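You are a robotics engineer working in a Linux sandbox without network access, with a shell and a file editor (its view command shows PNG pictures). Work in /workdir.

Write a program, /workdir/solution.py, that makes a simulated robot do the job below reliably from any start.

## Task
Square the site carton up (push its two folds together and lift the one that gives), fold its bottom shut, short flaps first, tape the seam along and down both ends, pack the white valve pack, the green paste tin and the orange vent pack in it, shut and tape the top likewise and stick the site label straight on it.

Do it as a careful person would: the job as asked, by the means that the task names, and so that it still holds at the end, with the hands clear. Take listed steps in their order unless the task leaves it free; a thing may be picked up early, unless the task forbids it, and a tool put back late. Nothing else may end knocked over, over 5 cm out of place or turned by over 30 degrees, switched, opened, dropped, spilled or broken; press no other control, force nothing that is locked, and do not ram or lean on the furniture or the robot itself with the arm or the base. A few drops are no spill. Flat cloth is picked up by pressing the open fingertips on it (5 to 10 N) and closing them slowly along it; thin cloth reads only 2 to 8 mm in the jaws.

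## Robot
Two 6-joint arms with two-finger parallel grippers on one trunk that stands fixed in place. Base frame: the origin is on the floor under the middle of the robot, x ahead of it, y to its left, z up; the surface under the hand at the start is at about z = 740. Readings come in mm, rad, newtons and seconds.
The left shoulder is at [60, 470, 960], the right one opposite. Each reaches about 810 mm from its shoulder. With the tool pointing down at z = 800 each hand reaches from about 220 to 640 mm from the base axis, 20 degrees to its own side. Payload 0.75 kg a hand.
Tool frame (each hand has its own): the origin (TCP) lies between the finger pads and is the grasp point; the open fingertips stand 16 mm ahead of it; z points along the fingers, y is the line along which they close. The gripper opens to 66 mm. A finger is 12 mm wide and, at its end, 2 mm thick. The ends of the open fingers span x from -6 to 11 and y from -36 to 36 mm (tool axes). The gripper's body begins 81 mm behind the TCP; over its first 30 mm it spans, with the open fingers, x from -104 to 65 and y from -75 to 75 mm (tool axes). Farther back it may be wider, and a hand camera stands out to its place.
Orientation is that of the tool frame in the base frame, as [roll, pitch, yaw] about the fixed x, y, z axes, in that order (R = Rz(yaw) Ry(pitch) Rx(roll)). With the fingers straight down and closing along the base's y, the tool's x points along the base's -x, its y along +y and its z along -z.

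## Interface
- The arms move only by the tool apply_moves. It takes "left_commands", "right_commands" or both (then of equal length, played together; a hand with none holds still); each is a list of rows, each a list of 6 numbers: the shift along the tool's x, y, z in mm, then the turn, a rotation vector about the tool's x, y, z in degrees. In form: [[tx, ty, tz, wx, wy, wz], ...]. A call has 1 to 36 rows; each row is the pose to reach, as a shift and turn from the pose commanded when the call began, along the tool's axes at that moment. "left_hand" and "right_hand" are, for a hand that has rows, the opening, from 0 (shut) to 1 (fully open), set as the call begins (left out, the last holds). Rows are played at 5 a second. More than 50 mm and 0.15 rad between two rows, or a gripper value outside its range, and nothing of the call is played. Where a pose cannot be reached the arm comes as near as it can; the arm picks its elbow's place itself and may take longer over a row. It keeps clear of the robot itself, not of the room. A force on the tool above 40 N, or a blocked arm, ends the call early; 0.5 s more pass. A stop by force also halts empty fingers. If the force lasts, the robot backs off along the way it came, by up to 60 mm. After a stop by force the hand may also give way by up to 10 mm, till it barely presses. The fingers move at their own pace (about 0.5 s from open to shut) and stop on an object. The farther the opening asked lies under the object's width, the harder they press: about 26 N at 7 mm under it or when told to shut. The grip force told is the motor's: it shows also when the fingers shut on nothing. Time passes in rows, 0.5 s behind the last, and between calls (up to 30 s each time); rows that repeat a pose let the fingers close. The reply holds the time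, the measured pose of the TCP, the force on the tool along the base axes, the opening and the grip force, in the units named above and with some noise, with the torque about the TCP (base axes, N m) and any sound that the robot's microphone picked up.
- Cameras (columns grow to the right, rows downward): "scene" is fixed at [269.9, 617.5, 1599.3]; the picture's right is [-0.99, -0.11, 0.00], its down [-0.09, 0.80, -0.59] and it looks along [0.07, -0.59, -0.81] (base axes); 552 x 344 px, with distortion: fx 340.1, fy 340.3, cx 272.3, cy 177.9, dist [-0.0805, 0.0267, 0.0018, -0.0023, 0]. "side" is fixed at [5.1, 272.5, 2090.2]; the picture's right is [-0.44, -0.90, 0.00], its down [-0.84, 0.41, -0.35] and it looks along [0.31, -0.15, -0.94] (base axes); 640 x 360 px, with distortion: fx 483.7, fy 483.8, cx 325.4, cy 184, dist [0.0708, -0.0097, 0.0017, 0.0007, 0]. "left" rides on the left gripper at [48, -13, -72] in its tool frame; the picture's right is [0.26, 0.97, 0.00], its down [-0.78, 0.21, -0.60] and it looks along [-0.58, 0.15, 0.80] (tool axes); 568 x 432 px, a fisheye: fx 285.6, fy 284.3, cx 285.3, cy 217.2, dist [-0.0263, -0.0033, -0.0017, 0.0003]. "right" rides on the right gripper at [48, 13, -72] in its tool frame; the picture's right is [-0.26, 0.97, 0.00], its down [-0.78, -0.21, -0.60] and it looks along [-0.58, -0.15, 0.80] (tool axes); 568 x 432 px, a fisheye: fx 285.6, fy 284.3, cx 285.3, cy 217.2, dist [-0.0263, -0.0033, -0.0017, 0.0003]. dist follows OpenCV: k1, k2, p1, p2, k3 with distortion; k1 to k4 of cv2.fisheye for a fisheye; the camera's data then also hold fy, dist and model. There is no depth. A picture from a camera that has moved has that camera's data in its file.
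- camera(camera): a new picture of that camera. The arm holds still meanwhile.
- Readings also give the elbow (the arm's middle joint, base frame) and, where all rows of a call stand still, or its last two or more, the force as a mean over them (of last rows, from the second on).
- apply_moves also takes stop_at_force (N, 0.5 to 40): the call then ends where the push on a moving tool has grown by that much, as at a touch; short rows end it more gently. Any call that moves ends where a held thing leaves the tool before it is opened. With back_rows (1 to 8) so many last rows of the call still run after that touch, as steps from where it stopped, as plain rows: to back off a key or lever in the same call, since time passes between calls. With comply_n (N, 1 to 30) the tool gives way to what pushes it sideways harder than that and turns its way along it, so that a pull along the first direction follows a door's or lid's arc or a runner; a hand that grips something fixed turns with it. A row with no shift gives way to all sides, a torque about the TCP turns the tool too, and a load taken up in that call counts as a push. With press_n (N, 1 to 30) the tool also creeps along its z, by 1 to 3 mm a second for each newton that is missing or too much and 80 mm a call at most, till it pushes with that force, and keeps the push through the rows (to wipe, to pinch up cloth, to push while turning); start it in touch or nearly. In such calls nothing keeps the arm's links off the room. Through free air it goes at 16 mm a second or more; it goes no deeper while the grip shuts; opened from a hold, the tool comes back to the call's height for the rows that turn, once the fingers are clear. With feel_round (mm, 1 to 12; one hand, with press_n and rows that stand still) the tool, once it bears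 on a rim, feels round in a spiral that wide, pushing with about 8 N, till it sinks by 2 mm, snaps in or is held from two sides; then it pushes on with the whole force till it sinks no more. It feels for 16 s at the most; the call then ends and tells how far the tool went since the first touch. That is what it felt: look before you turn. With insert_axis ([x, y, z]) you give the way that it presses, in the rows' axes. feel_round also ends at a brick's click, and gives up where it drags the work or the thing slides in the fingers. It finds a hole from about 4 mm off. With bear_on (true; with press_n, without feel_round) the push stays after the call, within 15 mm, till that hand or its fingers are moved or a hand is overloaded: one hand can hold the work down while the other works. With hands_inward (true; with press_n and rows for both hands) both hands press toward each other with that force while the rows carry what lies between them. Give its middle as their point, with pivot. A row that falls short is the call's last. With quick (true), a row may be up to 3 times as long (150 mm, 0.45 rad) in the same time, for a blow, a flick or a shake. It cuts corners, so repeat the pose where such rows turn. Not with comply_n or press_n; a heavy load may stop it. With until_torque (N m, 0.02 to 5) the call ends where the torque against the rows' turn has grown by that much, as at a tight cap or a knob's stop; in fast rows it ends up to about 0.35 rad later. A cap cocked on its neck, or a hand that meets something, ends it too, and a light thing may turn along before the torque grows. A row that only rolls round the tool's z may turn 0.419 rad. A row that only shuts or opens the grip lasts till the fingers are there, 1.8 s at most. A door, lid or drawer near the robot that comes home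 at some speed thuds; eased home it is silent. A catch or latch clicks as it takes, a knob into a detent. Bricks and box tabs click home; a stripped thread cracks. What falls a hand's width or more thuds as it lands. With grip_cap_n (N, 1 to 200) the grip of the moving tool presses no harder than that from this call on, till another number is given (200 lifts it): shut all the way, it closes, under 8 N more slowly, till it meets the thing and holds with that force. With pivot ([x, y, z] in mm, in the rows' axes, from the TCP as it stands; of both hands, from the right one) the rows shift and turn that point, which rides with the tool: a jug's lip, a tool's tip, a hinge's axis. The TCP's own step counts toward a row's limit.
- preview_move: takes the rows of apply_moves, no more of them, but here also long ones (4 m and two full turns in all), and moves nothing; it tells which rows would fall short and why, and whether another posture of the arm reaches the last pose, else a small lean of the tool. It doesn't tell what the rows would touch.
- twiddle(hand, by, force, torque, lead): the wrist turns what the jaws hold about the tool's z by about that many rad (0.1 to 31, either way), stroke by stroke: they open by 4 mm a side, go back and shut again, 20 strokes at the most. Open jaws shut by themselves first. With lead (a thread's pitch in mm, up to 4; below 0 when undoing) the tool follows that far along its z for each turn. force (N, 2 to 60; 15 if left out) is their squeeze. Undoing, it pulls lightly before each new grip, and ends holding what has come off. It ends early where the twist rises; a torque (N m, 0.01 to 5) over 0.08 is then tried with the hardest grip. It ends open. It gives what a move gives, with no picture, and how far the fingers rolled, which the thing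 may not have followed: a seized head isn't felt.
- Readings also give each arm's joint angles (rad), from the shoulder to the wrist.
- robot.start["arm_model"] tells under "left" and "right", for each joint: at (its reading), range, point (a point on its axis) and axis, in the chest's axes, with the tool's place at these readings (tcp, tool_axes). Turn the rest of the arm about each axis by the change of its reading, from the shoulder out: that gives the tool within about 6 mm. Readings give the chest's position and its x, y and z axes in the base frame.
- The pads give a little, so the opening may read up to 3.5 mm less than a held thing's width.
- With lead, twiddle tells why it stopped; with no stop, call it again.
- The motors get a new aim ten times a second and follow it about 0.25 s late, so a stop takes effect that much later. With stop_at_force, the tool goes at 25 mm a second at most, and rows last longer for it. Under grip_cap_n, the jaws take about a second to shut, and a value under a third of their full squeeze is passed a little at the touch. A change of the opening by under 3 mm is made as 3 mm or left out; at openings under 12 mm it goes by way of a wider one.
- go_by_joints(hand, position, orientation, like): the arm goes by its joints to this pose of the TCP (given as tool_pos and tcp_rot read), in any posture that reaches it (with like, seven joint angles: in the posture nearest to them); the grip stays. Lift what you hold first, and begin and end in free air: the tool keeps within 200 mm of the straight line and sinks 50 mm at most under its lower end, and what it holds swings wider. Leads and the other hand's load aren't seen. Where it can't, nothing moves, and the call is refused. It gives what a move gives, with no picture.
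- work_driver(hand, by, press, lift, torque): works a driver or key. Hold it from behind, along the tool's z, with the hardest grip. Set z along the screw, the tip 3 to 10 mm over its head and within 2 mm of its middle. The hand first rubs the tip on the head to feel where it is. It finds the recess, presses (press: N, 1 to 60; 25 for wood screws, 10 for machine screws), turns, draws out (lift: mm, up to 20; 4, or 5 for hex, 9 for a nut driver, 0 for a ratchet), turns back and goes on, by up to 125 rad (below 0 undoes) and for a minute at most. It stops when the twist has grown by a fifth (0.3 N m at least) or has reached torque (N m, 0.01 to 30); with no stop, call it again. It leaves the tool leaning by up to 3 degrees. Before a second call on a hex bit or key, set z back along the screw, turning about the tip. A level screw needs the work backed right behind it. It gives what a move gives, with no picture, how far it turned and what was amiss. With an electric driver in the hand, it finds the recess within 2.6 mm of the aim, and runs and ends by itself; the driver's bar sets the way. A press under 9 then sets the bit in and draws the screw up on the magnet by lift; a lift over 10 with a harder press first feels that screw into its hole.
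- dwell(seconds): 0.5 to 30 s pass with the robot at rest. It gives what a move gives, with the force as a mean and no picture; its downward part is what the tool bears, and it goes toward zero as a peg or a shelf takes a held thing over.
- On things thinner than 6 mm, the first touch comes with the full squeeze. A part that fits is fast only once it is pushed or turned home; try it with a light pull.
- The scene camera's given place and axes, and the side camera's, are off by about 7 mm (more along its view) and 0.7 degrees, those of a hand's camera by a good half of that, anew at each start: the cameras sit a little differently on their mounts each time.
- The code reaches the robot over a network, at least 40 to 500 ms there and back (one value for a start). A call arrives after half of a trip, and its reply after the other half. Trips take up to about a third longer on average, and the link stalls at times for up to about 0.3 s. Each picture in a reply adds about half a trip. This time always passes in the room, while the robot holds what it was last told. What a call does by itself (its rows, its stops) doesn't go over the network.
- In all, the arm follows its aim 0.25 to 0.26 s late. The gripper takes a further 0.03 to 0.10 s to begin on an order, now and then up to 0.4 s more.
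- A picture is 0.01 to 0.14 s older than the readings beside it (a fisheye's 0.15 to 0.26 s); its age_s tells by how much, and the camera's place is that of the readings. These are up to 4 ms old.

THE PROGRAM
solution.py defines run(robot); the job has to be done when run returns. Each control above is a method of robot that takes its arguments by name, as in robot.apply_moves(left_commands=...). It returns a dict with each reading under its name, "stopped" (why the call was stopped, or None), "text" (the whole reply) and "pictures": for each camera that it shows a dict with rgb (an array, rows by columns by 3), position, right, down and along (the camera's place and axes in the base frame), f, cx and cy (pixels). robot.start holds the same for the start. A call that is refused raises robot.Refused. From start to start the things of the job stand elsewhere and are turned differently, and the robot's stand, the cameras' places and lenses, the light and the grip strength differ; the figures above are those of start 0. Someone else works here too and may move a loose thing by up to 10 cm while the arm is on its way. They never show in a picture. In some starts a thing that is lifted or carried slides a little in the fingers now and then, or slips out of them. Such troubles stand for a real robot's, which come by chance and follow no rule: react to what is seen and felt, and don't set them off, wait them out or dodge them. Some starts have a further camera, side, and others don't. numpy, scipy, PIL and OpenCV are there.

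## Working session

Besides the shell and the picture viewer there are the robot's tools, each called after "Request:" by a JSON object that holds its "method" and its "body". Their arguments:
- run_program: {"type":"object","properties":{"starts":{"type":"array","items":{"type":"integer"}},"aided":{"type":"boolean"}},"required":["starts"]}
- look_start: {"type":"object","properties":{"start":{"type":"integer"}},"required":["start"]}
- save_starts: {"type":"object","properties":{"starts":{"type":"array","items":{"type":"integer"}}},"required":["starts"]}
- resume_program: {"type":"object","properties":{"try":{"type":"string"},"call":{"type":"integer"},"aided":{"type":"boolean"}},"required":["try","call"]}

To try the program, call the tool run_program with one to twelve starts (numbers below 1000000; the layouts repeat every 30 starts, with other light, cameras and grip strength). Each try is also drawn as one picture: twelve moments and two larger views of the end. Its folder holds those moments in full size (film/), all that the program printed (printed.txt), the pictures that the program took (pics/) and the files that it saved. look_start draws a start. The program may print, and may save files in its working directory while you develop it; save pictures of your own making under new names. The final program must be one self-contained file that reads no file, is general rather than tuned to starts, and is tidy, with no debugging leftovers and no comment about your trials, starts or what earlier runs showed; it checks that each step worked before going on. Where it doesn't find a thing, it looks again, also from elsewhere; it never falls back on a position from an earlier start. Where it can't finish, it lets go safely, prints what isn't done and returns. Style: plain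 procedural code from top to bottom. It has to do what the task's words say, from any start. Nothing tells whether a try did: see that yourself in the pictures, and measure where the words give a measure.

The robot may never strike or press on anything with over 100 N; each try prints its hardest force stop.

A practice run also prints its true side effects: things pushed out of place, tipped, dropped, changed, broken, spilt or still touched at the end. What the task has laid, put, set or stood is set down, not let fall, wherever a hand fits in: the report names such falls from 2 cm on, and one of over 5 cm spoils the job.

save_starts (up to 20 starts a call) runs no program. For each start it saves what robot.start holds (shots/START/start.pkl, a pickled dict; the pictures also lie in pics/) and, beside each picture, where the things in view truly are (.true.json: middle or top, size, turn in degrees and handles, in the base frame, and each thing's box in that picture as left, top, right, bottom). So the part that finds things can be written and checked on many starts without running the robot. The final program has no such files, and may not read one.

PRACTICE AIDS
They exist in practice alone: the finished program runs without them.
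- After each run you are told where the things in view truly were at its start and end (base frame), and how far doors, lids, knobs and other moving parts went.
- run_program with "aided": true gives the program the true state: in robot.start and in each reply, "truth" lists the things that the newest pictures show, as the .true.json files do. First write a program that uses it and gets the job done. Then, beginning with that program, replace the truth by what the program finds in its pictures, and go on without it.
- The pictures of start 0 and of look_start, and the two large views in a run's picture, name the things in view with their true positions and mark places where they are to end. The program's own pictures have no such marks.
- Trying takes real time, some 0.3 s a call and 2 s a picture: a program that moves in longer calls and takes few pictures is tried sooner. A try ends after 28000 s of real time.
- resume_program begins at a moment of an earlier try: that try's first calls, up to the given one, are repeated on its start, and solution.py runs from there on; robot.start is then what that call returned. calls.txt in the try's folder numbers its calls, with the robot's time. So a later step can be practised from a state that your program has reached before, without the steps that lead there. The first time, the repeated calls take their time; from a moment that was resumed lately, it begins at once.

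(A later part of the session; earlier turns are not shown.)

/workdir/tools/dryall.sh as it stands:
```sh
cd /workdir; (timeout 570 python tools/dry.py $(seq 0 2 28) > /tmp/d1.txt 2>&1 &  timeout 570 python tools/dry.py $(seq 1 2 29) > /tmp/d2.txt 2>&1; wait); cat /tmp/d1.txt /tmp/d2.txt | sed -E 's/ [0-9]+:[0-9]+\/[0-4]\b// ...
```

```bash
cd /workdir; cat src/k_fold.py src/l_pack.py
```

```text
# ---------------------------------------------------------------- folding an end shut

def folded(box, **angles_by_side):
    upper = box["upper"].copy()
    for name, angle in angles_by_side.items():
        upper[SIDES.index(name)] = angle
    return dict(box, upper=upper)


def fold_short(side, over):
    """Pinch a short flap, roll it inward, and press it so far over that it stays nearly flat."""
    box = S["carton"]
    start = box["upper"][side]

    def on(angle, tilt=0, width=34):
        return finger_on(box, side, angle, tilt, width, np.interp(angle, [90, 150], [52, 42]))

    if start < 45:
        travel(R, backed(on(start, start, BOARD), 50), grip={R: 40})
        follow({R: [on(start, start, BOARD)]}, 60)
        settle({R: on(start, start, BOARD)})
        pinch(R)
        follow({R: [on(a, a, BOARD) for a in np.linspace(start, 58, 7)[1:]]}, 70)
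        for angle, tilt, width in ((64, 48, 11), (71, 35, 20), (80, 18, 28), (90, 0, 34)):
            follow({R: [on(angle, tilt, width)]}, 60, grip={R: width})
        if opening(R) > 36:
            raise Trouble("the short flap has jammed between the fingers")
    else:
        travel(R, shifted(on(start), 50 * Z), grip={R: 34})
        follow({R: [on(start)]}, 50)
    follow({R: [on(a) for a in np.linspace(90, over, 4)]}, 50)
    follow({R: [on(a) for a in np.linspace(over, over - 62, 4)[1:]]}, 50)
    withdraw(R, 0, 100)
    see_carton(folded(box, **{SIDES[side]: over / 2 + 3}), play_mm=22, flaps=(6, 6, 6, 6))


def fold_back_flap():
    """The right hand wedges both short flaps down, and the left one rolls the back flap over them."""
    box = S["carton"]
    grip, start = plan_pinch(box)[1], box["upper"][BACK]
    travel(L, backed(end_pinch(box, start, *grip), 55), grip={L: 36})
    follow({L: [end_pinch(box, start, *grip)]}, 60)
    settle({L: end_pinch(box, start, *grip)})
    pinch(L)
    if max(box["upper"][[BACK, FRONT]]) < 20 or min(box["upper"][[NEAR, FAR]]) < 80:
        follow({L: [end_pinch(box, a, *grip) for a in (start / 2, 0)]}, 50)
        travel(R, wedge(box, 55), grip={R: 66})
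        settle({R: wedge(box, 55)})
        follow({R: [wedge(box, -18)]}, 40)
        follow({L: [end_pinch(box, a, *grip) for a in (12, 25, 38)]}, 50)
        set_grip(R, 44)
        follow({R: [wedge(box, 90)]}, 80)
        start = 38
    follow({L: [end_pinch(box, a, *grip) for a in np.linspace(start, 64, 5)[1:]]}, 50)
    box = see_carton(folded(box, far=88, back=62, near=88), (R,), flaps=(5, 10, 5, 10))
    if box["upper"][BACK] < 50:
        raise Trouble("the back flap has not gone over the short ones")


def fold_front_flap():
    """One right finger pushes the front flap over while the other takes the back flap over from the left hand."""
    box = S["carton"]

    def on(angle):
        return finger_on(box, FRONT, angle, 0, 64, 55)

    start, inward = box["upper"][FRONT], box["K"][:3, 1]
    outside = shifted(on(start), -16 * inward)
    travel(R, shifted(outside, 45 * Z), grip={R: 64})
    follow({R: [outside]}, 60)
    rest, newtons = tool(L), 2.5
    for angle in np.interp((0.15, 0.3, 0.5, 0.7, 0.85), (0, 1), (start, 68)):
        push = newtons * cosd(angle) * inward
        follow({R: [shifted(on(angle), 2 * push)]}, 50, push={R: push, L: -push})
        newtons = np.clip(newtons + (tool(L) - rest)[:3, 3] @ inward / 6, 0, 7)
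    follow({R: [shifted(on(68), 5 * inward)]}, 50, push={R: -2 * Z, L: 0 * Z})
    set_grip(L, 14)
    withdraw(L, 55, 0, 50)
    follow({R: [on(79), on(90)]}, 40, push={R: -2 * Z})
    bear({R: -6 * Z})
    box = see_carton(folded(box, far=90, back=80, near=90, front=82), (L,), 20, (0, 5, 0, 5))
    hold_shut()
    ease_off(R, 60)
    box = see_carton(dict(box, upper=np.array(SHUT, float)), (R,))
    if at(inv(box["K"]) @ tool(L), TIP)[2] > HEIGHT / 2 + 9:
        raise Trouble("the long flaps do not lie flat")


def hold_shut():
    K = S["carton"]["K"]
    press_down(L, on_top(K, -70, 0, 0, *plan_near_hold(K)[1]), 8, 36)


def press_down(hand, T, newtons, width):
    travel(hand, shifted(T, 25 * Z), grip={hand: width})
    follow({hand: [T]}, 40, push={hand: 0 * Z})
    bear({hand: -newtons * Z})


def ease_off(hand, rise):
    bear({hand: 0 * Z})
    withdraw(hand, 0, rise)


def shut_end(over, anew=False):
    """Fold the upper end shut, short flaps first; the left hand stays on it."""
    box = S["carton"]
    if anew or S["mishaps"]:
        sprung = [dict(box, upper=np.array(upper, float)) for upper in
                  (OPEN, (0, 0, 70, 0), (70, 0, 70, 0), (87, 25, 87, 0), (87, 45, 87, 45), SHUT)]
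        see_carton(box, flaps=(15, 15, 15, 15), others=sprung)
    elif min(box["lower"]) > 80:
        see_carton(box)
    S["work"] = plan_work(box["K"][2, 3] - BENCH, CARTON)
    if min(S["carton"]["upper"]) > 80:
        return hold_shut()
    for side in (NEAR, NEAR, NEAR, FAR, FAR, FAR):
        if S["carton"]["upper"][side] < 64:
            place_carton(rate_work, seen=True)
            fold_short(side, over)
    if min(S["carton"]["upper"][[NEAR, FAR]]) < 58:
        raise Trouble("the short flaps do not stay down")
    place_carton(lambda K: rate_work(K) - 4 * max(0, yaw_of(K) - yaw_of(S["work"]) - 3), seen=True)
    fold_back_flap()
    fold_front_flap()


# ---------------------------------------------------------------- taping

def roll(stops, speed=25):
    """Lead the gun's roller through stops (x, z, pitch, push along x, push along z) in the plane of the seam.

    Wherever the roller has come to bear on a face, that face is from then on reckoned to lie where it was felt."""
    for stop in np.array(stops, float):
        K, way = S["seam"], []
        for x, z, pitch, *push in np.linspace(S.get("roller", stop), stop, 5)[1:]:
            G, push = gun_on(K, x, z, pitch), K[:3, [0, 2]] @ push
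            T = G @ S["in hand"][2]
            weight, centre = S["load"][R]
            twist = (np.cross(at(G, ROLLER) - T[:3, 3], push) + np.cross(T[:3, :3] @ centre, weight * Z)) @ G[:3, 2] / 1000
            give = np.sign(twist) * np.interp(abs(twist), [0, 0.54, 0.86, 1.12, 1.4], [0, 0.4, 2, 5, 8])
            way.append(turned(T, T[:3, 3], give * G[:3, 2]))
        follow({R: way}, speed, push={R: push})
        S["roller"] = stop
        check_hold()
        if not push.any():
            settle({R: way[-1]}, 3)
        elif np.linalg.norm(push) > 2:
            off = at(tool(R) @ inv(way[-1]) @ G, ROLLER) - at(G, ROLLER)
            felt = K[:3, 3] + (off @ unit(push)) * unit(push) - 0.5 * (off @ K[:3, 1]) * K[:3, 1]
            S["seam"] = S["carton"]["K"] @ pose(np.clip(at(inv(S["carton"]["K"]), felt), [-16, -8, -8], [16, 8, 8]))


def tape_seam(newtons):
    """Run the gun up the far wall, along the seam and down the near wall, while the left hand holds the carton."""
    K, x, z = S["carton"]["K"], LENGTH / 2 + 12.5, HEIGHT / 2 + 12.5
    for _ in range(3):
        take_gun()
        (pitch,) = plan_stroke(K)[1]
        travel(R, gun_on(K, x + 30, 20, pitch) @ S["in hand"][2], speed=120)
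        if see_held_gun():
            break
        lay_gun(around(S["gun rest"]))
    else:
        raise Trouble("the tape gun slides in the fingers")
    bear({L: -15 * Z})
    S["seam"] = K
    S.pop("roller", None)
    slack = opening(R)
    roll([(x + 15, -12, pitch, 0, 0)], 50)
    roll([(x + 3, -12, pitch, 0, 0)] + [(x, -12, pitch, -newtons, 0)] * 2, 15)
    far = max(5.2, newtons - max(0, opening(R) - slack - 1.5))  # less, where the gun pries the jaws apart
    roll([(x, -10, pitch, -far, 0), (x, 18, pitch, -far, 0), (x, z - 20, pitch, -far, 0)])
    S["seam"] = K
    roll([(x + 2, z - 17, pitch, -0.1, 0), (x + 2, z + 5, pitch - 4, -0.1, 0), (x - 21, z + 5, pitch - 7, 0, 0)])
    roll([(x - 23, z, pitch - 7, 0, -8)] * 2, 15)
    roll([(x - 45, z, pitch - 10, 0, -9), (50, z, pitch / 2 + 26, 0, -9.5), (13, z, 62, 0, -9.5)])
    bear({L: 0 * Z})
    follow({L: [shifted(tool(L), 15 * Z - 20 * K[:3, 0])]}, 60)
    along, *hold = plan_side_hold(K)[1]
    press_down(L, on_top(K, along, 55, *hold), 15, 20)
    roll([(-26, z, 56, 0, -9.5), (-66, z, 50, 0, -9), (-106, z, 32, 0, -7.7)])
    S["seam"] = K
    roll([(-108, z + 3, 32, 0, -0.1), (-x - 5, z + 3, 30, 0, -0.1), (-x - 4, z - 26, 30, 0, 0)])
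    roll([(-x, z - 26, 30, newtons, 0)] * 3, 15)
    roll([(-x, 15, 29, newtons, 0), (-x, -9, 28, newtons, 0), (-x, -9, 28, 0.1, 0), (-x - 30, 0, 28, 0, 0)])
    ease_off(L, 40)
    withdraw(R, 0, 60)
    travel(L, PARKED, grip={L: 66})
    lay_gun(around(S["gun rest"]))


def tape_along(views, start, way, across, length):
    """The length of a band on the carton that differs in colour from the card on both sides of it."""
    points = grid(start + way - 48 * across, 2 * way, 2 * across, int(length / 2), 49)
    contrasts = []
    for view in views:
        both, inside = sampled(view, points, np.dstack([tones(view), uncovered(view)]))
        hidden = np.dstack([~inside | (both[..., 3] < 0.9)] * 3)
        shades = np.ma.masked_array(cv2.blur(both[..., :3], (3, 1)) * [1, 1, 0.35], hidden)
        sides = np.ma.array([np.ma.median(shades[:8], 0), np.ma.median(shades[41:], 0)]).mean(0)
        contrasts.append(np.ma.sqrt(((np.ma.median(shades[17:32], 0) - sides) ** 2).sum(1)))
    return length * (np.ma.array(contrasts).mean(0) > 0.055).mean()


def tape_laid():
    """Look at both ends of the carton. True if the tape runs along the whole seam and well down both walls."""
    K, views = S["carton"]["K"], {}
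    for hand, end in SIDE.items():
        options = product((38, 48, 60), (0, -25, 25, -45), (290, 350), (0, -45, 45, -90, 90))
        views[end] = first_sight(hand, (
            aimed(hand, at(K, [end * LENGTH / 2, 0, 35]), away * K[:3, :3] @ turn((aside + 90 + 90 * end) * Z) @ turn(slope * Y) @ X, roll)
            for slope, aside, away, roll in options))
    box, share = fit_carton(S["carton"], views[1] + views[-1], 20)
    K = note_carton(box)["K"]
    seam = 10 + tape_along(views[1] + views[-1], at(K, [5 - LENGTH / 2, 0, HEIGHT / 2]), K[:3, 0], K[:3, 1], LENGTH - 10)
    ends = [tape_along(seen, at(K, [end * LENGTH / 2, 0, HEIGHT / 2]), -Z, K[:3, 1], 50) for end, seen in views.items() if seen]
    print(f"Tape: {seam:.0f} mm along the seam, and down the ends", " and ".join(f"{length:.0f} mm" for length in ends))
    return share > 0.5 and seam > LENGTH - 5 and min(ends, default=0) > 43


def tape_shut(end, over):
    """Tape the folded end till the tape is seen to be all there; flaps that have sprung up are folded down again."""
    while S.setdefault(end, 0) < 3:
        if not S["push"][L].any():
            shut_end(over, anew=True)
        tape_seam((6.2, 7.2, 5.5)[S[end]])
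        S[end] += 1
        if tape_laid():
            return
    if min(see_carton(S["carton"], others=[folded(S["carton"], back=45, front=45)])["upper"]) < 80:
        raise Trouble("the tape does not hold the flaps down")
    S["doubts"].append(f"the tape on the {end} was not seen along the whole seam and down both ends")


# ---------------------------------------------------------------- packing

def plan_taking(name, T):
    return choose(lambda heading: rate_grip(R, name, T, packing_grip(name, heading)), product(headings(name)))


def seen_inside(name):
    """Whether a look into the open carton from above shows a good in it."""
    K = S["carton"]["K"]
    views = first_sight(R, (aimed(R, at(K, [0, 15, -HEIGHT / 2]), away * turn(heading * Z) @ turn(slope * Y) @ X, roll)
                            for away, slope, heading, roll in product((300, 340), (84, 76), (35, 10, 60), (0, 30, -30))))
    score = spot(THINGS[name][:1], views, K[:3, 3], np.full(2, 130), list(yaw_of(K) + np.arange(-90, 90, 15)),
                 lambda points: (np.abs(at(inv(K), points)[..., :2]) < [95, 60]).all(2))[0][0]
    print("Packed", name, score)
    return score > 0.17


def pack(name):
    """Bring a good within the right hand's reach, and set it on the carton's floor."""
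    if name in S["packed"]:
        return
    S["work"] = plan_packing(MOVABLE)
    place_carton(lambda K: 99 if np.hypot(*(K - S["work"])[:2, 3]) < 15 and abs(yaw_of(K) - yaw_of(S["work"])) < 6 else 0)
    for _ in range(5):
        rating, (heading,) = plan_taking(name, see(name))
        if rating > 6:
            break
        if not (move_good(name, lambda T: plan_taking(name, T)[0] > 14) or shove_good(name)):
            raise Trouble(f"the {name} cannot be brought within reach")
    take_good(R, name, packing_grip(name, heading))
    box = S["carton"]
    inward, outward = stowing(box["K"], name, 38 * (sind(box["upper"][NEAR]) - sind(box["upper"][FAR])))
    travel(R, inward[0], then=inward, speed=150)
    settle({R: inward[0]})
    check_hold()
    follow({R: inward[1:3]}, 60)
    settle({R: inward[2]})
    follow({R: inward[3:4]}, 40)
    follow({R: inward[4:]}, 25, push={R: -1.5 * Z})
    check_hold()
    release()
    del S["room"][name]
    S["packed"].add(name)
    follow({R: outward}, 60)
    if not seen_inside(name):
        S["doubts"].append(f"the {name} was let go in the carton but not seen there")


# ---------------------------------------------------------------- the label

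def check_label():
    """Measure how the label lies on the carton's top."""
    views = [view for hand in SIDE for view in peer(hand, at(S["carton"]["K"], HEIGHT / 2 * Z), 320)]
    K = note_carton(fit_carton(S["carton"], views)[0])["K"]
    place, share, _ = fit(lambda p: [part(K @ placed(*p, HEIGHT / 2), (114, 76, 1), "white")], [0, 32, 0], [20, 20, 10], views, CARTON, 20)
    print(f"Label: {place[2]:.1f} degrees askew", place, share)
    if share < 0.4 or abs(place[2]) > 6:
        S["doubts"].append("the label was not seen to lie straight on the carton")


def stick_label():
    """Peel the label off the feeder, lay it on the carton's top beside the seam and dab it down."""
    K = place_carton(lambda K: plan_label(K)[0])["K"]
    see("feeder", (L,))
    (skew,) = plan_label(K)[1]
    travel(L, peeling(skew)[0], grip={L: 24})
    settle({L: peeling(skew)[0]}, 1)
    before = stains([look(L)], at(S["at"]["feeder"], grid([-20, -30, 75], 5 * X, 5 * Y, 15, 13)), "white")[0].mean()
    follow({L: peeling(skew)[1:2]}, 30)
    settle({L: peeling(skew)[1]}, 1)
    set_grip(L, 0, 4, grip_cap_n=200)
    follow({L: peeling(skew)[2:]}, 30)
    left_behind = stains([look(L)], at(S["at"]["feeder"], grid([-20, -30, 75], 5 * X, 5 * Y, 15, 13)), "white")[0].mean()
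    print("Label left", left_behind, before)
    if left_behind > 0.35:
        raise Trouble("the label has stayed on the feeder")
    carry(L, lattice([0, 15, 25], [-35, 0, 35], [30, 70, 110], 10))
    travel(L, laying(K, -28, 80, skew), speed=130)
    settle({L: laying(K, -28, 80, skew)})
    follow({L: [laying(K, x, height, skew) for x, height in ((-28, 50), (-36, 35), (-42, 18), (-44, 6))]}, 25)
    carry(L)

    def dab(x, y, rise=0.0):
        return K @ tip_at([x, 34 + y, HEIGHT / 2 + 1 + rise], axes([0, 0.2, -1], x=-Y))

    press_down(R, dab(25, 0), 6, 0)
    set_grip(L, 7)
    follow({L: [laying(K, -74, 6, skew)]}, 20)
    follow({L: [laying(K, -104, 30, skew)]}, 40)
    travel(L, PARKED, grip={L: 66})
    for x, y in ((0, 0), (-38, 0), (-42, 24), (0, 26), (42, 24), (42, -24), (0, -26), (-42, -24)):
        ease_off(R, 14)
        follow({R: [dab(x, y, 14)]}, 80)
        follow({R: [dab(x, y)]}, 40, push={R: 0 * Z})
        bear({R: -8 * Z})
    ease_off(R, 60)
    check_label()
```

```bash
cd /workdir; cat src/e_things.py src/h_look.py; bash tools/dryall.sh
```

```text
# ---------------------------------------------------------------- finding the things

# Each thing's parts (size, colour, middle, corners), in a frame that lies on the bench under it.
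THINGS = {
    "flat carton": [((372, 254, 9), "card", (0, 0, 4.5), 4)],
    "feeder": [((114, 76, 1), "white", (0, 0, 75.2), 4), ((110, 120, 74), "slate", (32, 0, 37), 4)],
    "tape gun": [((133, 21, 30), "blue", (-87, -18, 29), 4), ((74, 74, 1), "blue", (34, 8, 53.5), 20),
                 ((110, 110, 48), "tape", (34, 8, 29), 24), ((25, 25, 50), "dark", (141, -50, 29), 12)],
    "leaflet": [((50, 420, 1), "white", (25, 0, 0), 4)],
    "valve pack": [((95, 48, 38), "pale", (0, 0, 19), 4)],
    "paste tin": [((53, 53, 36), "green", (0, 0, 18), 16)],
    "vent pack": [((60, 42, 32), "orange", (0, 0, 16), 4), ((60, 13, 0.4), "pale", (0, 0, 32.2), 4)],
}
# How the gun may lie once it has fallen: on its proper face, on the other one, or on either edge.
GUN_LIES = [pose(height * Z, turn(pitch * Y) @ turn(roll * X))
            for height, pitch, roll in ((0, 0, 0), (51, -1, 176), (49, -22, -90), (46, -7, 90))]
# The goods on their sides or ends.
TIPPED = {
    "valve pack": [[((95, 38, 48), "pale", (0, 0, 24), 4)]],
    "paste tin": [[((50, 36, 46), "green", (0, 0, 23), 4)]],
    "vent pack": [[((60, 32, 42), "orange", (0, 0, 21), 4)], [((42, 32, 60), "orange", (0, 0, 30), 4)]],
}
GOODS = ("valve pack", "paste tin", "vent pack")


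def shape(name, T):
    if name == "leaflet":
        return [part(T @ spun(-61.3 * Y), (309, 420, 1), "white", (154.5, 0, 0))]
    return [part(T, *piece) for piece in S["parts"][name]]


def is_round(name):
    return S["parts"][name][0][3] > 4


def stains(views, points, colour):
    """How much of a colour the pictures show at an array of points, and where any of them sees it."""
    total = weight = np.zeros(points.shape[:2])
    for view in views:
        both, inside = sampled(view, points, np.dstack([tones(view), uncovered(view)]))
        way = points - view["place"][:3, 3]
        share = inside * (both[..., 3] > 0.9) * (view["f"] * way[..., 2] / (way ** 2).sum(2)) ** 2
        total, weight = total + share * likeness(both[..., :3], colour), weight + share
    return (total / (weight + 1e-9)).astype(np.float32), weight > 0


def spot(pieces, views, middle, span, yaws, allowed=None):
    """The likeliest places (x, y, yaw) for a thing, by the colours of its parts' tops."""
    corner, count = np.asarray(middle[:2]) - span, (np.full(2, 2) * span / 4).astype(int)
    rim = int(max(np.hypot(*size[:2]) / 2 + np.hypot(*centre[:2]) for size, _, centre, _ in pieces) / 4) + 5
    scores = np.zeros((len(yaws), count[1], count[0]))
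    for size, colour, centre, corners in pieces:
        top = BENCH + centre[2] + size[2] / 2
        found = stains(views, grid([*(corner - 4 * rim), top], 4 * X, 4 * Y, *(count + 2 * rim)), colour)[0]
        for score, yaw in zip(scores, yaws):
            T, ring, _, _ = part(placed(0, 0, yaw), size, colour, centre, corners)
            inside = np.zeros((2 * rim + 1, 2 * rim + 1), np.float32)
            cv2.fillConvexPoly(inside, (4 * at(T, np.c_[ring, 0 * ring[:, 0]])[:, :2] + 16 * rim).astype(np.int32), 1, shift=4)
            around = cv2.dilate(inside, np.ones((9, 9))) - inside
            score += cv2.matchTemplate(found, inside / inside.sum() - around / around.sum(), cv2.TM_CCORR)
    points = grid([*corner, BENCH], 4 * X, 4 * Y, *count)
    if allowed:
        scores *= allowed(points)
    best = []
    for _ in range(3):
        k, row, column = np.unravel_index(scores.argmax(), scores.shape)
        best.append((scores.max() / len(pieces), [*points[row, column, :2], yaws[k]]))
        scores *= np.linalg.norm(points - points[row, column], axis=2) > 30
    return best


def note(name, T):
    """Remember where a thing is, also as something to keep clear of."""
    S["at"][name] = T
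    S["room"][name] = as_blocks(shape(name, T))
    if name == "tape gun":
        S["room"][name].append(block(T, [90, 56, 58], [108, -34, 29]))
    if name == "feeder":
        S["room"][name] = [block(T, [116, 78, 36], [0, 0, 58]), block(T, [118, 120, 74], [26, 0, 37])]


def boxed(pieces, lie):
    """The parts of a thing that lies turned over, as upright ones of the same extent."""
    return [(np.sqrt(lie[:3, :3] ** 2 @ np.square(size)), colour, at(lie, centre), corners if abs(lie[2, 2]) > 0.9 else 4)
            for size, colour, centre, corners in pieces if lie[2, 2] > 0.9 or min(size[:1] + size[2:]) > 25]


def find(name, views, near=None, within=150):
    """Look for a thing in some pictures, near a place or all over the bench. True if it was found."""
    def allowed(points):
        free = points[..., 0] > S["edge"] - 10
        for other_name, T in S["at"].items():
            if other_name != name and other_name in S["room"] and other_name != "leaflet":
                for size, _, centre, _ in S["parts"][other_name]:
                    free &= (np.abs(at(inv(T), points) - centre)[..., :2] > np.array(size[:2]) / 2).any(2)
        return free & (points[..., 1] < S["left edge"])

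    middle, span = ((570, -100), np.array([380, 700])) if near is None else (near[:3, 3], np.full(2, within))
    yaws = {"flat carton": range(-180, 0, 4), "leaflet": range(-40, 41, 4), "feeder": range(-72, 73, 6),
            "tape gun": range(-180, 180, 6)}.get(name, range(-90, 90, 10))
    manners, tries = [(S["parts"][name], np.eye(4))], []
    if name in S["fallen"]:
        manners = product([THINGS[name], *TIPPED.get(name, [])], GUN_LIES if name == "tape gun" else [np.eye(4)])
    for k, (parts, lie) in enumerate(manners):
        S["parts"][name] = parts
        for score, guess in spot(boxed(parts, lie), views, middle, span, [0] if is_round(name) else list(yaws), allowed):
            close = [view for view in views if in_picture(view, project(view, [*guess[:2], BENCH + 30]), -60)]
            close.sort(key=lambda view: np.linalg.norm(view["place"][:3, 3] - [*guess[:2], BENCH]))
            numbers, share, _ = fit(lambda p: shape(name, placed(*p) @ lie), guess, [20, 20, 0.01 if is_round(name) else 10],
                                    close[:6], [name], 30 if name == "leaflet" else 14)
            tries.append((score + share + 0.05 * (k == 0), score, share, placed(*numbers) @ lie, parts))
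    _, score, share, T, S["parts"][name] = max(tries, key=lambda t: t[0])
    S["quality"] = [(round(t[1], 2), round(t[2], 2), t[3][:2, 3].round(), round(yaw_of(t[3])), t[3][2, 1:3].round()) for t in sorted(tries, key=lambda t: -t[0])[:3]]
    if score < 0.15 or share < 0.25:
        return False
    note(name, T)
    return True


def bench_edge(views, corner, outward, along, steps, length):
    """How far outward from a corner of the searched strip the bench ends: where it gets darker and colder."""
    points = grid([*corner, BENCH], 3 * outward, 8 * along, steps, length // 8)
    drops = []
    for view in views:
        both, inside = sampled(view, points, np.dstack([tones(view), uncovered(view)]))
        level, shown = both[..., :3] @ [3, 0, 1], inside & (both[..., 3] > 0.9) & (likeness(both[..., :3], "card") < 0.5)
        drops.append(np.ma.masked_array(np.clip(level[:, :-3] - level[:, 3:], -0.4, 0.4), ~(shown[:, :-3] & shown[:, 3:])))
    drops = np.ma.concatenate(drops)
    return 3 * (np.argmax(drops.sum(0).filled(0) / (drops.count(0) + 40)) + 1.5)


def take_stock():
    """Survey the bench and find its edges and all things on it."""
    for _ in range(2):
        views = survey()
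        balance(views)
        S["edge"] = 420 - bench_edge(views, (420, -550), -X, Y, 85, 900)
        S["left edge"] = 280 + bench_edge(views, (S["edge"] + 20, 280), Y, X, 130, 400)
        furnish(S["edge"])
        missing = [name for name in THINGS if not find(name, views)]
        if not missing:
            S["gun home"] = S["gun rest"] = S["at"]["tape gun"]
            return
    raise Trouble("not found on the bench: " + ", ".join(missing))


# ---------------------------------------------------------------- looking again

def aimed(hand, target, way, roll):
    """The tool pose whose camera sees a point past the fingers, at the end of a way from it."""
    rotation = axes(way, x=-Z) @ turn(roll * Z) @ turn(17 * Y)
    return pose(target - way - rotation @ S["mount"][hand][:3, 3], rotation)


def first_sight(hand, poses):
    """A list with one picture, from the first of some poses that has room; an empty one if none has."""
    beside = arm_balls(other(hand), S["aim"][other(hand)])
    rating, (T,) = choose(lambda T: margin(hand, [T], beside=beside), ((T,) for T in poses), 35)
    if rating < 10:
        return []
    travel(hand, T, grip={hand: 66})
    return [look(hand)]


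def peer(hand, target, away=380.0, bearing=0.0):
    """Look at a point from some way off; the bearing counts from the arm's own."""
    heading = bearing + np.degrees(np.arctan2(*(target - SHOULDER[hand][:3, 3])[1::-1]))
    options = product((0, 60, 130), (0, 20, -20, 40, -40), (55, 45, 65, 35), (0, 50, -50))
    return first_sight(hand, (aimed(hand, target, (away + farther) * turn((heading + aside) * Z) @ turn(slope * Y) @ X, roll)
                              for farther, aside, slope, roll in options))


def see(name, hands=(L, R)):
    """Find a thing anew, near where it last was: first from close by, then from farther off and from other sides."""
    for away, bearing in ((300, 0), (420, 35), (480, -35)):
        target = at(S["at"][name], 30 * Z)
        views = [view for hand in hands for view in peer(hand, target, away + 100 * (name == "flat carton"), bearing)]
        if views and find(name, views, S["at"][name], 150 if away < 450 else 300):
            return S["at"][name]
    raise Trouble(f"the {name} was not found again")


def search(name):
    """Look for a thing that has fallen: round the place where it fell, and then all along the bench."""
    fell = S["at"][name]
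    for target in [fell[:3, 3]] + [np.array([S["edge"] + 190, y, BENCH]) for y in
                                   sorted(range(-650, 500, 280), key=lambda y: abs(y - fell[1, 3]))]:
        hands = [hand for hand in SIDE if abs(target[1] - SHOULDER[hand][1, 3]) < 750]
        views = [view for hand in hands for bearing in (-25, 25) for view in peer(hand, target, 450, bearing)]
        if views and find(name, views, pose(target), 260):
            views += [view for hand in hands for view in peer(hand, at(S["at"][name], 30 * Z), 320)]
            if find(name, views, S["at"][name], 80):
                return S["at"][name]
    raise Trouble(f"the {name} has fallen and was not found again")


def still_there(name, hand):
    """Whether a last look from close by shows a thing where it was seen; small differences are taken over."""
    T = S["at"][name]
    numbers, share, _ = fit(lambda p: shape(name, placed(*p)), [*T[:2, 3], yaw_of(T)],
                            [5, 5, 0.01 if is_round(name) else 3], [look(hand)], [name], 8, 8)
    if share < 0.35 or np.hypot(*(numbers[:2] - T[:2, 3])) > 12:
        return False
    note(name, placed(*numbers))
    return True


def note_carton(box):
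    S["carton"], S["room"]["carton"] = box, as_blocks(carton_parts(box))
    return box


def fit_carton(box, views, play_mm=15.0, flaps=(10, 10, 10, 10)):
    """Fit the carton to some pictures, where it may have moved by some mm and its upper flaps by some degrees."""
    K = shifted(box["K"], (BENCH - min(T[2, 3] - np.abs(T[2, :3]) @ half for T, _, half, _ in carton_parts(box))) * Z)
    flaps = np.where(box["upper"] == 90, 0, flaps)

    def varied(p):
        shear = box["shear"] + p[4]
        sink = 75 * (cosd(shear) - cosd(box["shear"])) * (K[2, 2] < 0.5)
        return carton(shifted(turned(K, K[:3, 3], p[3] * Z), p[:3] + sink * Z), box["upper"] + p[5:9] * (flaps > 0), box["lower"] + p[9:], shear)

    loose = np.where(box["lower"] < 60, 6.0, 0.01)
    spread = [play_mm, play_mm, 1.0, play_mm / 2, 8.0 if loose.min() > 1 else 0.01, *np.maximum(flaps, 1e-6), *loose]
    numbers, share, _ = fit(lambda p: carton_parts(varied(p)), np.zeros(13), spread, views, CARTON, play_mm)
    return varied(numbers), share


def swing_flaps(box, views):
    """The carton with each upper flap at the angle, out of all, at which the pictures show its rims best."""
    def evidence(side, angle):
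        parts = carton_parts(dict(box, upper=np.where(np.arange(4) == side, angle, box["upper"])))
        rims = [rim_profiles(parts, view, things, 3, 10, 3 * side + 1) for view in views]
        return sum((rim["score"].max(1) - np.where(rim["free"], 0.3, 0.15)).sum() for rim in rims if rim)

    box, things = dict(box, upper=box["upper"].copy()), room(("bench", "stand", *CARTON))
    for side in (BACK, FRONT, FAR, NEAR):
        score, angle = max((evidence(side, angle), angle) for angle in range(-30, 88, 3))
        if score > evidence(side, box["upper"][side]) + 2:
            box["upper"][side] = angle
    return box


def sweep_for_carton(box, views):
    """Fits of the carton that start from the likeliest places around where it last was."""
    K, lies = box["K"], box["K"][2, 2] < 0.5
    size = (LENGTH, 2 * STILTS) if lies else (LENGTH, WIDTH)
    top = WIDTH * np.array([-sind(box["shear"]), 0, cosd(box["shear"])]) if lies else (K[2, 3] - BENCH + 50) * Z
    slices = [((*size, 1), "card", share * top - top[0] / 2 * X, 4) for share in (0, 0.5, 1)]
    places = spot(slices, views, K[:3, 3], np.full(2, 170), list(yaw_of(K) + np.arange(-48, 49, 8)))
    return [fit_carton(dict(box, K=shifted(turned(K, K[:3, 3], (yaw - yaw_of(K)) * Z), np.r_[x, y, K[2, 3]] - K[:3, 3])), views, 30)
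            for _, (x, y, yaw) in places]


def best_fit(fits):
    return max(fits, key=lambda found: found[1])


def see_carton(box, moving=(L, R), play_mm=15.0, flaps=(10, 10, 10, 10), others=()):
    """Look at the carton, which should be about as given, or else like one of some others.

    The hands that are not moving look from where they are."""
    note_carton(box)
    for bearing in (0, 30, -30):
        views = [view for hand in SIDE for view in (peer(hand, box["K"][:3, 3], 400, bearing * SIDE[hand])
                                                    if hand in moving else [look(hand)])]
        seen, share = best_fit(fit_carton(guess, views, play_mm, flaps) for guess in (box, *others))
        for guess in (box, *others):
            if share < 0.78:
                tries = [(seen, share), fit_carton(guess, views, 35, flaps)] + sweep_for_carton(guess, views) * (len(moving) == 2)
                seen, share = fit_carton(best_fit(tries)[0], views, 10, flaps)
        if seen["K"][2, 2] > 0.5 and max(seen["upper"][[BACK, FRONT]]) < 40:
            seen, share = best_fit([(seen, share - 0.01), fit_carton(swing_flaps(seen, views), views, 10, flaps)])
        if share > 0.62:
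            return note_carton(seen)
    raise Trouble("the carton does not look as it should")
0 pics 88 1:108/11 8:71/5 
   FAILED 12 KeyError('rgb') tones:15 < stains:42 < stick_label:70 < <module>:35
2 pics 85 
   FAILED 12 KeyError('rgb') tones:15 < stains:42 < stick_label:70 < <module>:35
4 pics 85 
   FAILED 12 KeyError('rgb') tones:15 < stains:42 < stick_label:70 < <module>:35
6 pics 32 1:77/7 
   FAILED 5 KeyError('gun rest') tape_seam:192 < tape_shut:229 < <lambda>:18 < <module>:35
8 pics 88 
   FAILED 12 KeyError('rgb') tones:15 < stains:42 < stick_label:70 < <module>:35
10 pics 85 8:77/5 
   FAILED 12 KeyError('rgb') tones:15 < stains:42 < stick_label:70 < <module>:35
12 pics 85 
   FAILED 12 KeyError('rgb') tones:15 < stains:42 < stick_label:70 < <module>:35
14 pics 50 
   FAILED 8 Trouble('the paste tin cannot be brought within reach') pack:31 < <lambda>:19 < <module>:35
16 pics 91 1:122/19 
   FAILED 12 KeyError('rgb') tones:15 < stains:42 < stick_label:70 < <module>:35
     move_good/travel l:feeder 3; pack/travel r:feeder 2
18 pics 85 
   FAILED 12 KeyError('rgb') tones:15 < stains:42 < stick_label:70 < <module>:35
     square_up/open_fold r:tape gun 4
20 pics 88 
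   FAILED 12 KeyError('rgb') tones:15 < stains:42 < stick_label:70 < <module>:35
22 pics 91 
   FAILED 12 KeyError('rgb') tones:15 < stains:42 < stick_label:70 < <module>:35
24 pics 88 8:77/5 
   FAILED 12 KeyError('rgb') tones:15 < stains:42 < stick_label:70 < <module>:35
26 pics 82 
   FAILED 12 KeyError('rgb') tones:15 < stains:42 < stick_label:70 < <module>:35
28 pics 85 
   FAILED 12 KeyError('rgb') tones:15 < stains:42 < stick_label:70 < <module>:35
1 pics 82 1:89/6 
   FAILED 12 KeyError('rgb') tones:15 < stains:42 < stick_label:70 < <module>:35
     square_up/open_fold r:tape gun 4
3 pics 87 8:68/6 
   FAILED 12 KeyError('rgb') tones:15 < stains:42 < stick_label:70 < <module>:35
5 pics 85 8:71/5 
   FAILED 12 KeyError('rgb') tones:15 < stains:42 < stick_label:70 < <module>:35
7 pics 85 
   FAILED 12 KeyError('rgb') tones:15 < stains:42 < stick_label:70 < <module>:35
9 pics 85 
   FAILED 12 KeyError('rgb') tones:15 < stains:42 < stick_label:70 < <module>:35
     square_up/open_fold r:tape gun 4; turn_over/carry_by_edges r:carton 3
11 pics 88 8:68/5 
   FAILED 12 KeyError('rgb') tones:15 < stains:42 < stick_label:70 < <module>:35
13 pics 85 
   FAILED 12 KeyError('rgb') tones:15 < stains:42 < stick_label:70 < <module>:35
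     move_good/travel l:feeder 3; turn_over/carry_by_edges r:carton 4
15 pics 85 
   FAILED 12 KeyError('rgb') tones:15 < stains:42 < stick_label:70 < <module>:35
17 pics 93 1:109/6 
   FAILED 12 KeyError('rgb') tones:15 < stains:42 < stick_label:70 < <module>:35
19 pics 82 
   FAILED 12 KeyError('rgb') tones:15 < stains:42 < stick_label:70 < <module>:35
21 pics 88 1:108/6 
   FAILED 12 KeyError('rgb') tones:15 < stains:42 < stick_label:70 < <module>:35
     square_up/open_fold l:feeder -1; square_up/fold_over l:feeder -1; pack/travel r:feeder 4
23 pics 85 
   FAILED 12 KeyError('rgb') tones:15 < stains:42 < stick_label:70 < <module>:35
25 pics 85 
   FAILED 12 KeyError('rgb') tones:15 < stains:42 < stick_label:70 < <module>:35
27 pics 29 
   FAILED 5 KeyError('gun rest') tape_seam:192 < tape_shut:229 < <lambda>:18 < <module>:35
     square_up/open_fold r:tape gun 4
29 pics 84 8:83/5 
   FAILED 12 KeyError('rgb') tones:15 < stains:42 < stick_label:70 < <module>:35
     shove_good/shove l:valve pack -17
```

```bash
cd /workdir; cat tools/dry.py; cat src/f_poses.py
```

```text
"""dry run without physics: perfect world, logs the tightest clearances per step"""
import sys; sys.path.insert(0,'/workdir')
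import dev
from dev import *
G=vars(dev); TIGHT={}; COUNT={}
def fake_play(paths,grip=None,push=None,**o):
    push=push or {}; w=where(); COUNT['rows']=COUNT.get('rows',0)+len(next(iter(paths.values())))+3
    for h,x in (grip or {}).items(): S['reply'][h+'_grip_width']=x
    n=len(next(iter(paths.values())))
    for k in list(range(0,n,2))+[n-1]:
        q={h:paths[h][k] if h in paths else S['aim'][h] for h in SIDE}; B={h:arm_balls(h,q[h]) for h in SIDE}
        d={'arms':apart(B[L],B[R])}
        for h in paths:
            body=arm_balls(h,q[h],laden=False)[len(FINGER)*2:]
            for name,bl in S['room'].items(): d[h[0]+':'+name]=distance(body if name in('carton','flat carton','bench') or 'take' in w or 'stick' in w or 'set_down' in w else B[h],bl)
            d[h[0]+':ease']=3*ease(q[h])
        for name,v in d.items():
            if v<TIGHT.get((w,name),8): TIGHT[(w,name)]=v
    for h in paths: S['aim'][h]=np.array(paths[h][-1]); S['read'][h]=S['aim'][h]-S['offset'][h]; S['push'][h]=push.get(h,np.zeros(3))
    return False
def fake_grip(hand,width,rows=3,**o):
    f=sys._getframe(1); n=f.f_code.co_name
    if width==0: width={'pinch':2.6,'take_gun':21.8}.get(n,0) if n!='take_good' else size_of(f.f_locals['name'])[1]-.6
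    S['reply'][hand+'_grip_width']=width; return width
def fake_look(hand): COUNT['pics']=COUNT.get('pics',0)+1; return dict(name=hand)
def fake_find(name,*a): return True
G.update(play=fake_play,set_grip=fake_grip,look=fake_look,find=fake_find,fit=lambda shape,guess,*a,**k:(np.array(guess,float),.9,0),print=lambda *a:None)
for k,v in dict(swing_flaps=lambda b,v:b,tape_laid=lambda *a:True,seen_inside=lambda *a:True,see_label=lambda *a:np.zeros(3),label_in_hand=lambda *a:True).items(): G[k]=v
first=int(os.environ.get('FIRST',1)); last=int(os.environ.get('LAST',99))
for n in map(int,sys.argv[1:]) if sys.argv[1:] else range(30):
    S.clear(); surveyed(n); TIGHT.clear(); COUNT.clear(); out=[]; t00=time.time()
    if first>1: S.update(pickle.load(open(f'/tmp/dry{n}_{first}.pkl','rb')))
    for k in range(first,min(last+1,len(STEPS))):
        t0=time.time(); r0=COUNT.get('rows',0)
        try: STEPS[k][1]()
        except Exception as e:
            out.append(f'\n   FAILED {k} {e!r} '+' < '.join(f'{f.name}:{f.lineno}' for f in traceback.extract_tb(e.__traceback__)[::-1])); break
        out.append(f"{k}:{(COUNT.get('rows',0)-r0)/5:.0f}/{time.time()-t0:.0f}")
        pickle.dump({k:v for k,v in S.items() if k!='robot'},open(f'/tmp/dry{n}_{k+1}.pkl','wb'))
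    print(n,'pics',COUNT.get('pics'),' '.join(out)); t=[f'{w} {x} {v:.0f}' for (w,x),v in TIGHT.items() if v<float(os.environ.get('BELOW',4)) and not(x[2:]=='carton' and w.split('/')[-1] in('fold_short','carry_carton','pack','square_up'))]
    if t: print('    ','; '.join(t),flush=True)


# ---------------------------------------------------------------- the hands' poses at the carton

def at_fold(point, tilt, lean, sense, y):
    """Fingers that point toward +x by a tilt and toward -y by a lean, with the lower corner of a tip's edge at y leading, at a point."""
    rotation = turn(-np.sign(tilt) * lean / 2 * Z) @ turn(-lean * X) @ axes([sind(tilt), 0, -cosd(tilt)], x=-sense * Y)
    corners = [rotation @ [x, y * np.sign(rotation[0, 1] * tilt), 16] for x in (-3, 9)]
    return pose(point - min(corners, key=lambda corner: corner[2]), rotation)


def stop_finger(B, lean, sense, back=0.0):
    """The shut left fingers on the bench, against the carton's left fold."""
    return B @ at_fold([-110 - back, 0, 2.8 * cosd(lean)], 35, lean, sense, 2.5)


def fold_line(angle):
    return np.array([110 + 150 * cosd(angle), 0, BOARD + 150 * sind(angle)])


def fold_push(B, angle, back=0.0, rise=0.0):
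    """The right fingers, 24 mm apart, with the lower tip on the line of the right fold."""
    return B @ at_fold(fold_line(angle) + [back, 0, rise], -min(25 + angle / 3, 45), 0, 1, -12)


def fold_fork(B, angle, back=0.0):
    """The right fingers, 24 mm apart, astride the raised right fold."""
    tilt = min(50, 90 - angle / 2)
    depth = 24 * sind(tilt) - BOARD
    under = (BOARD - depth * cosd(angle)) / sind(max(angle, 90 - tilt))
    return B @ at_fold(fold_line(angle) + [under + back * cosd(angle / 2), 0, back * sind(angle / 2) - depth], -tilt, 0, 1, -12)


def deep_pinch(box, side, along, lean, sense, short=0.0, pitch=0.0):
    """The fingers astride an upper flap and down to the wall under it, or short of that by some mm."""
    rotation = turn(pitch * X) @ axes([-sense * sind(lean), 0, -cosd(lean)], y=sense * Y)
    tip = [along + short * sense * sind(lean), 0, FLAP - 87 + 0.4 * abs(lean - 10) + short]
    return hinge(box, side) @ tip_at(tip, rotation)


def finger_on(box, side, angle, tilt, width, reach=52.0):
    """The right hand with its outer fingertip on the outside of a flap, and its body leaning inward by a tilt."""
    lean, sense, along = {NEAR: (-13, -1, -30), FAR: (13, 1, 30), FRONT: (0, 1, 10)}[side]
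    rotation = turn(-tilt * X) @ axes([sind(lean), 0, -cosd(lean)], y=sense * Y)
    point = turn(-angle * X) @ [along, -BOARD / 2, reach]
    return hinge(box, side) @ tip_at(point + rotation[:, 1] * sense * width / 2, rotation)


def end_pinch(box, angle, slope, sense):
    """The left hand on the near end of the back flap."""
    return flap(box, BACK, angle) @ tip_at([78, 0, 55], axes([-cosd(slope), 0, -sind(slope)], y=sense * Y))


def wedge(box, height):
    """The open right fingers between the tips of the short flaps."""
    return box["K"] @ tip_at([0, 5, 47 + height], axes([0, sind(2), -cosd(2)], x=-Y))


def on_top(K, x, y, heading, tilt, camera_up, height=0.0):
    """Fingertips side by side on the shut carton's top; the tool points along a heading, tilted from upright."""
    way = np.array([cosd(heading), sind(heading), 0])
    return K @ tip_at([x, y, HEIGHT / 2 + 5 * sind(tilt) + height], axes(way * sind(tilt) - Z * cosd(tilt), x=camera_up * way))


def gun_grip(slant):
    """The tool in the gun's frame, on its handle and slanted toward its nose."""
    return pose([-58, -18, 23], axes([sind(slant), 0, -cosd(slant)], x=X))


GUN_GRIP = gun_grip(45)
ROLLER = np.array([141.0, -50, 29])
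GUN_BALLS = np.vstack([lattice(np.linspace(-142, -30, 7), [-18], [29], 12), lattice([141], [-50], [15, 29, 43], 12.5),
                       lattice([100, 120], [-30], [13, 29, 45], 12),
                       [[34 + 40 * cosd(a), 8 + 40 * sind(a), z, 15] for a in range(0, 360, 30) for z in (19, 39)]])


def gun_on(K, x, z, pitch):
    """The gun's frame with its roller's axle at x and z in the plane of the seam, nose down by a pitch."""
    rotation = turn(pitch * Y) @ turn(90 * X)
    return K @ pose(np.array([x, 0, z]) - rotation @ ROLLER, rotation)


def on_edge(K, end, tilt, sense, skew, width=66.0):
    """Open fingers astride an upright edge, the far front one (end 1) or the near back one (-1)."""
    inward = end * np.array([-cosd(45 + skew), sind(45 + skew), 0])
    middle = end * np.array([LENGTH - width * sind(45 + skew), width * cosd(45 + skew) - WIDTH, 0]) / 2
    return K @ tip_at(middle - 20 * Z - inward * (5 + 4 * abs(sind(tilt))),
                      axes(inward * cosd(tilt) - Z * sind(tilt), y=sense * np.cross(Z, inward)))


def label_grip(skew):
    """The left tool in the label's frame, pinching its near end."""
    return tip_at([-42, 0, 0], axes([cosd(22), 0, -sind(22)], y=-Z) @ turn(skew * Y))


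def size_of(name):
    return S["parts"][name][0][0]


def good_grip(name, heading, lean, slide=0.0, roll=0.0, depth=15.0):
    """The tool in a good's frame, with the fingertips some way down its sides."""
    rotation = turn(roll * X) @ axes([sind(lean), 0, -cosd(lean)], x=-X)
    return spun(heading * Z) @ tip_at([lean / 4 + slide, 0, size_of(name)[2] - depth], rotation)


def packing_grip(name, heading=0):
    return good_grip(name, heading, 27, {"valve pack": 17, "paste tin": -3, "vent pack": 3}[name], 0, 13)


def headings(name):
    return range(0, 360, 15) if is_round(name) else (0, 180)


def stowing(K, name, middle=0.0):
    """The packing hand's ways into the carton and out again: it enters in the middle and leans toward an end."""
    end, grip = {"valve pack": -1, "paste tin": 1, "vent pack": 0}[name], packing_grip(name)

    def hand(x, y, rise, tilt):
        foot = [x + (99 + size_of(name)[2] / 2) * sind(tilt), y - grip[0, 3],
                8 - HEIGHT / 2 + rise + size_of(name)[1] / 2 * abs(sind(tilt))]
        return K @ pose(foot, turn(-tilt * Y) @ turn(90 * Z)) @ grip

    inward = [hand(middle, 18, 185, 0), hand(middle, 20, 110, 0), hand(middle, 30, 48, 0),
              hand(25 * end, 31, 26, 19 * end), hand(25 * end, 31, 3, 19 * end)]
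    return inward, [hand(25 * end, 31, 35, 19 * end), hand(middle, 30, 60, 0), hand(middle, 30, 185, 0)]


def laying(K, x, height, skew):
    """The left hand with the label's near end at x over the carton's top."""
    return K @ pose([x + 42, 32, HEIGHT / 2 + height]) @ label_grip(skew)
```

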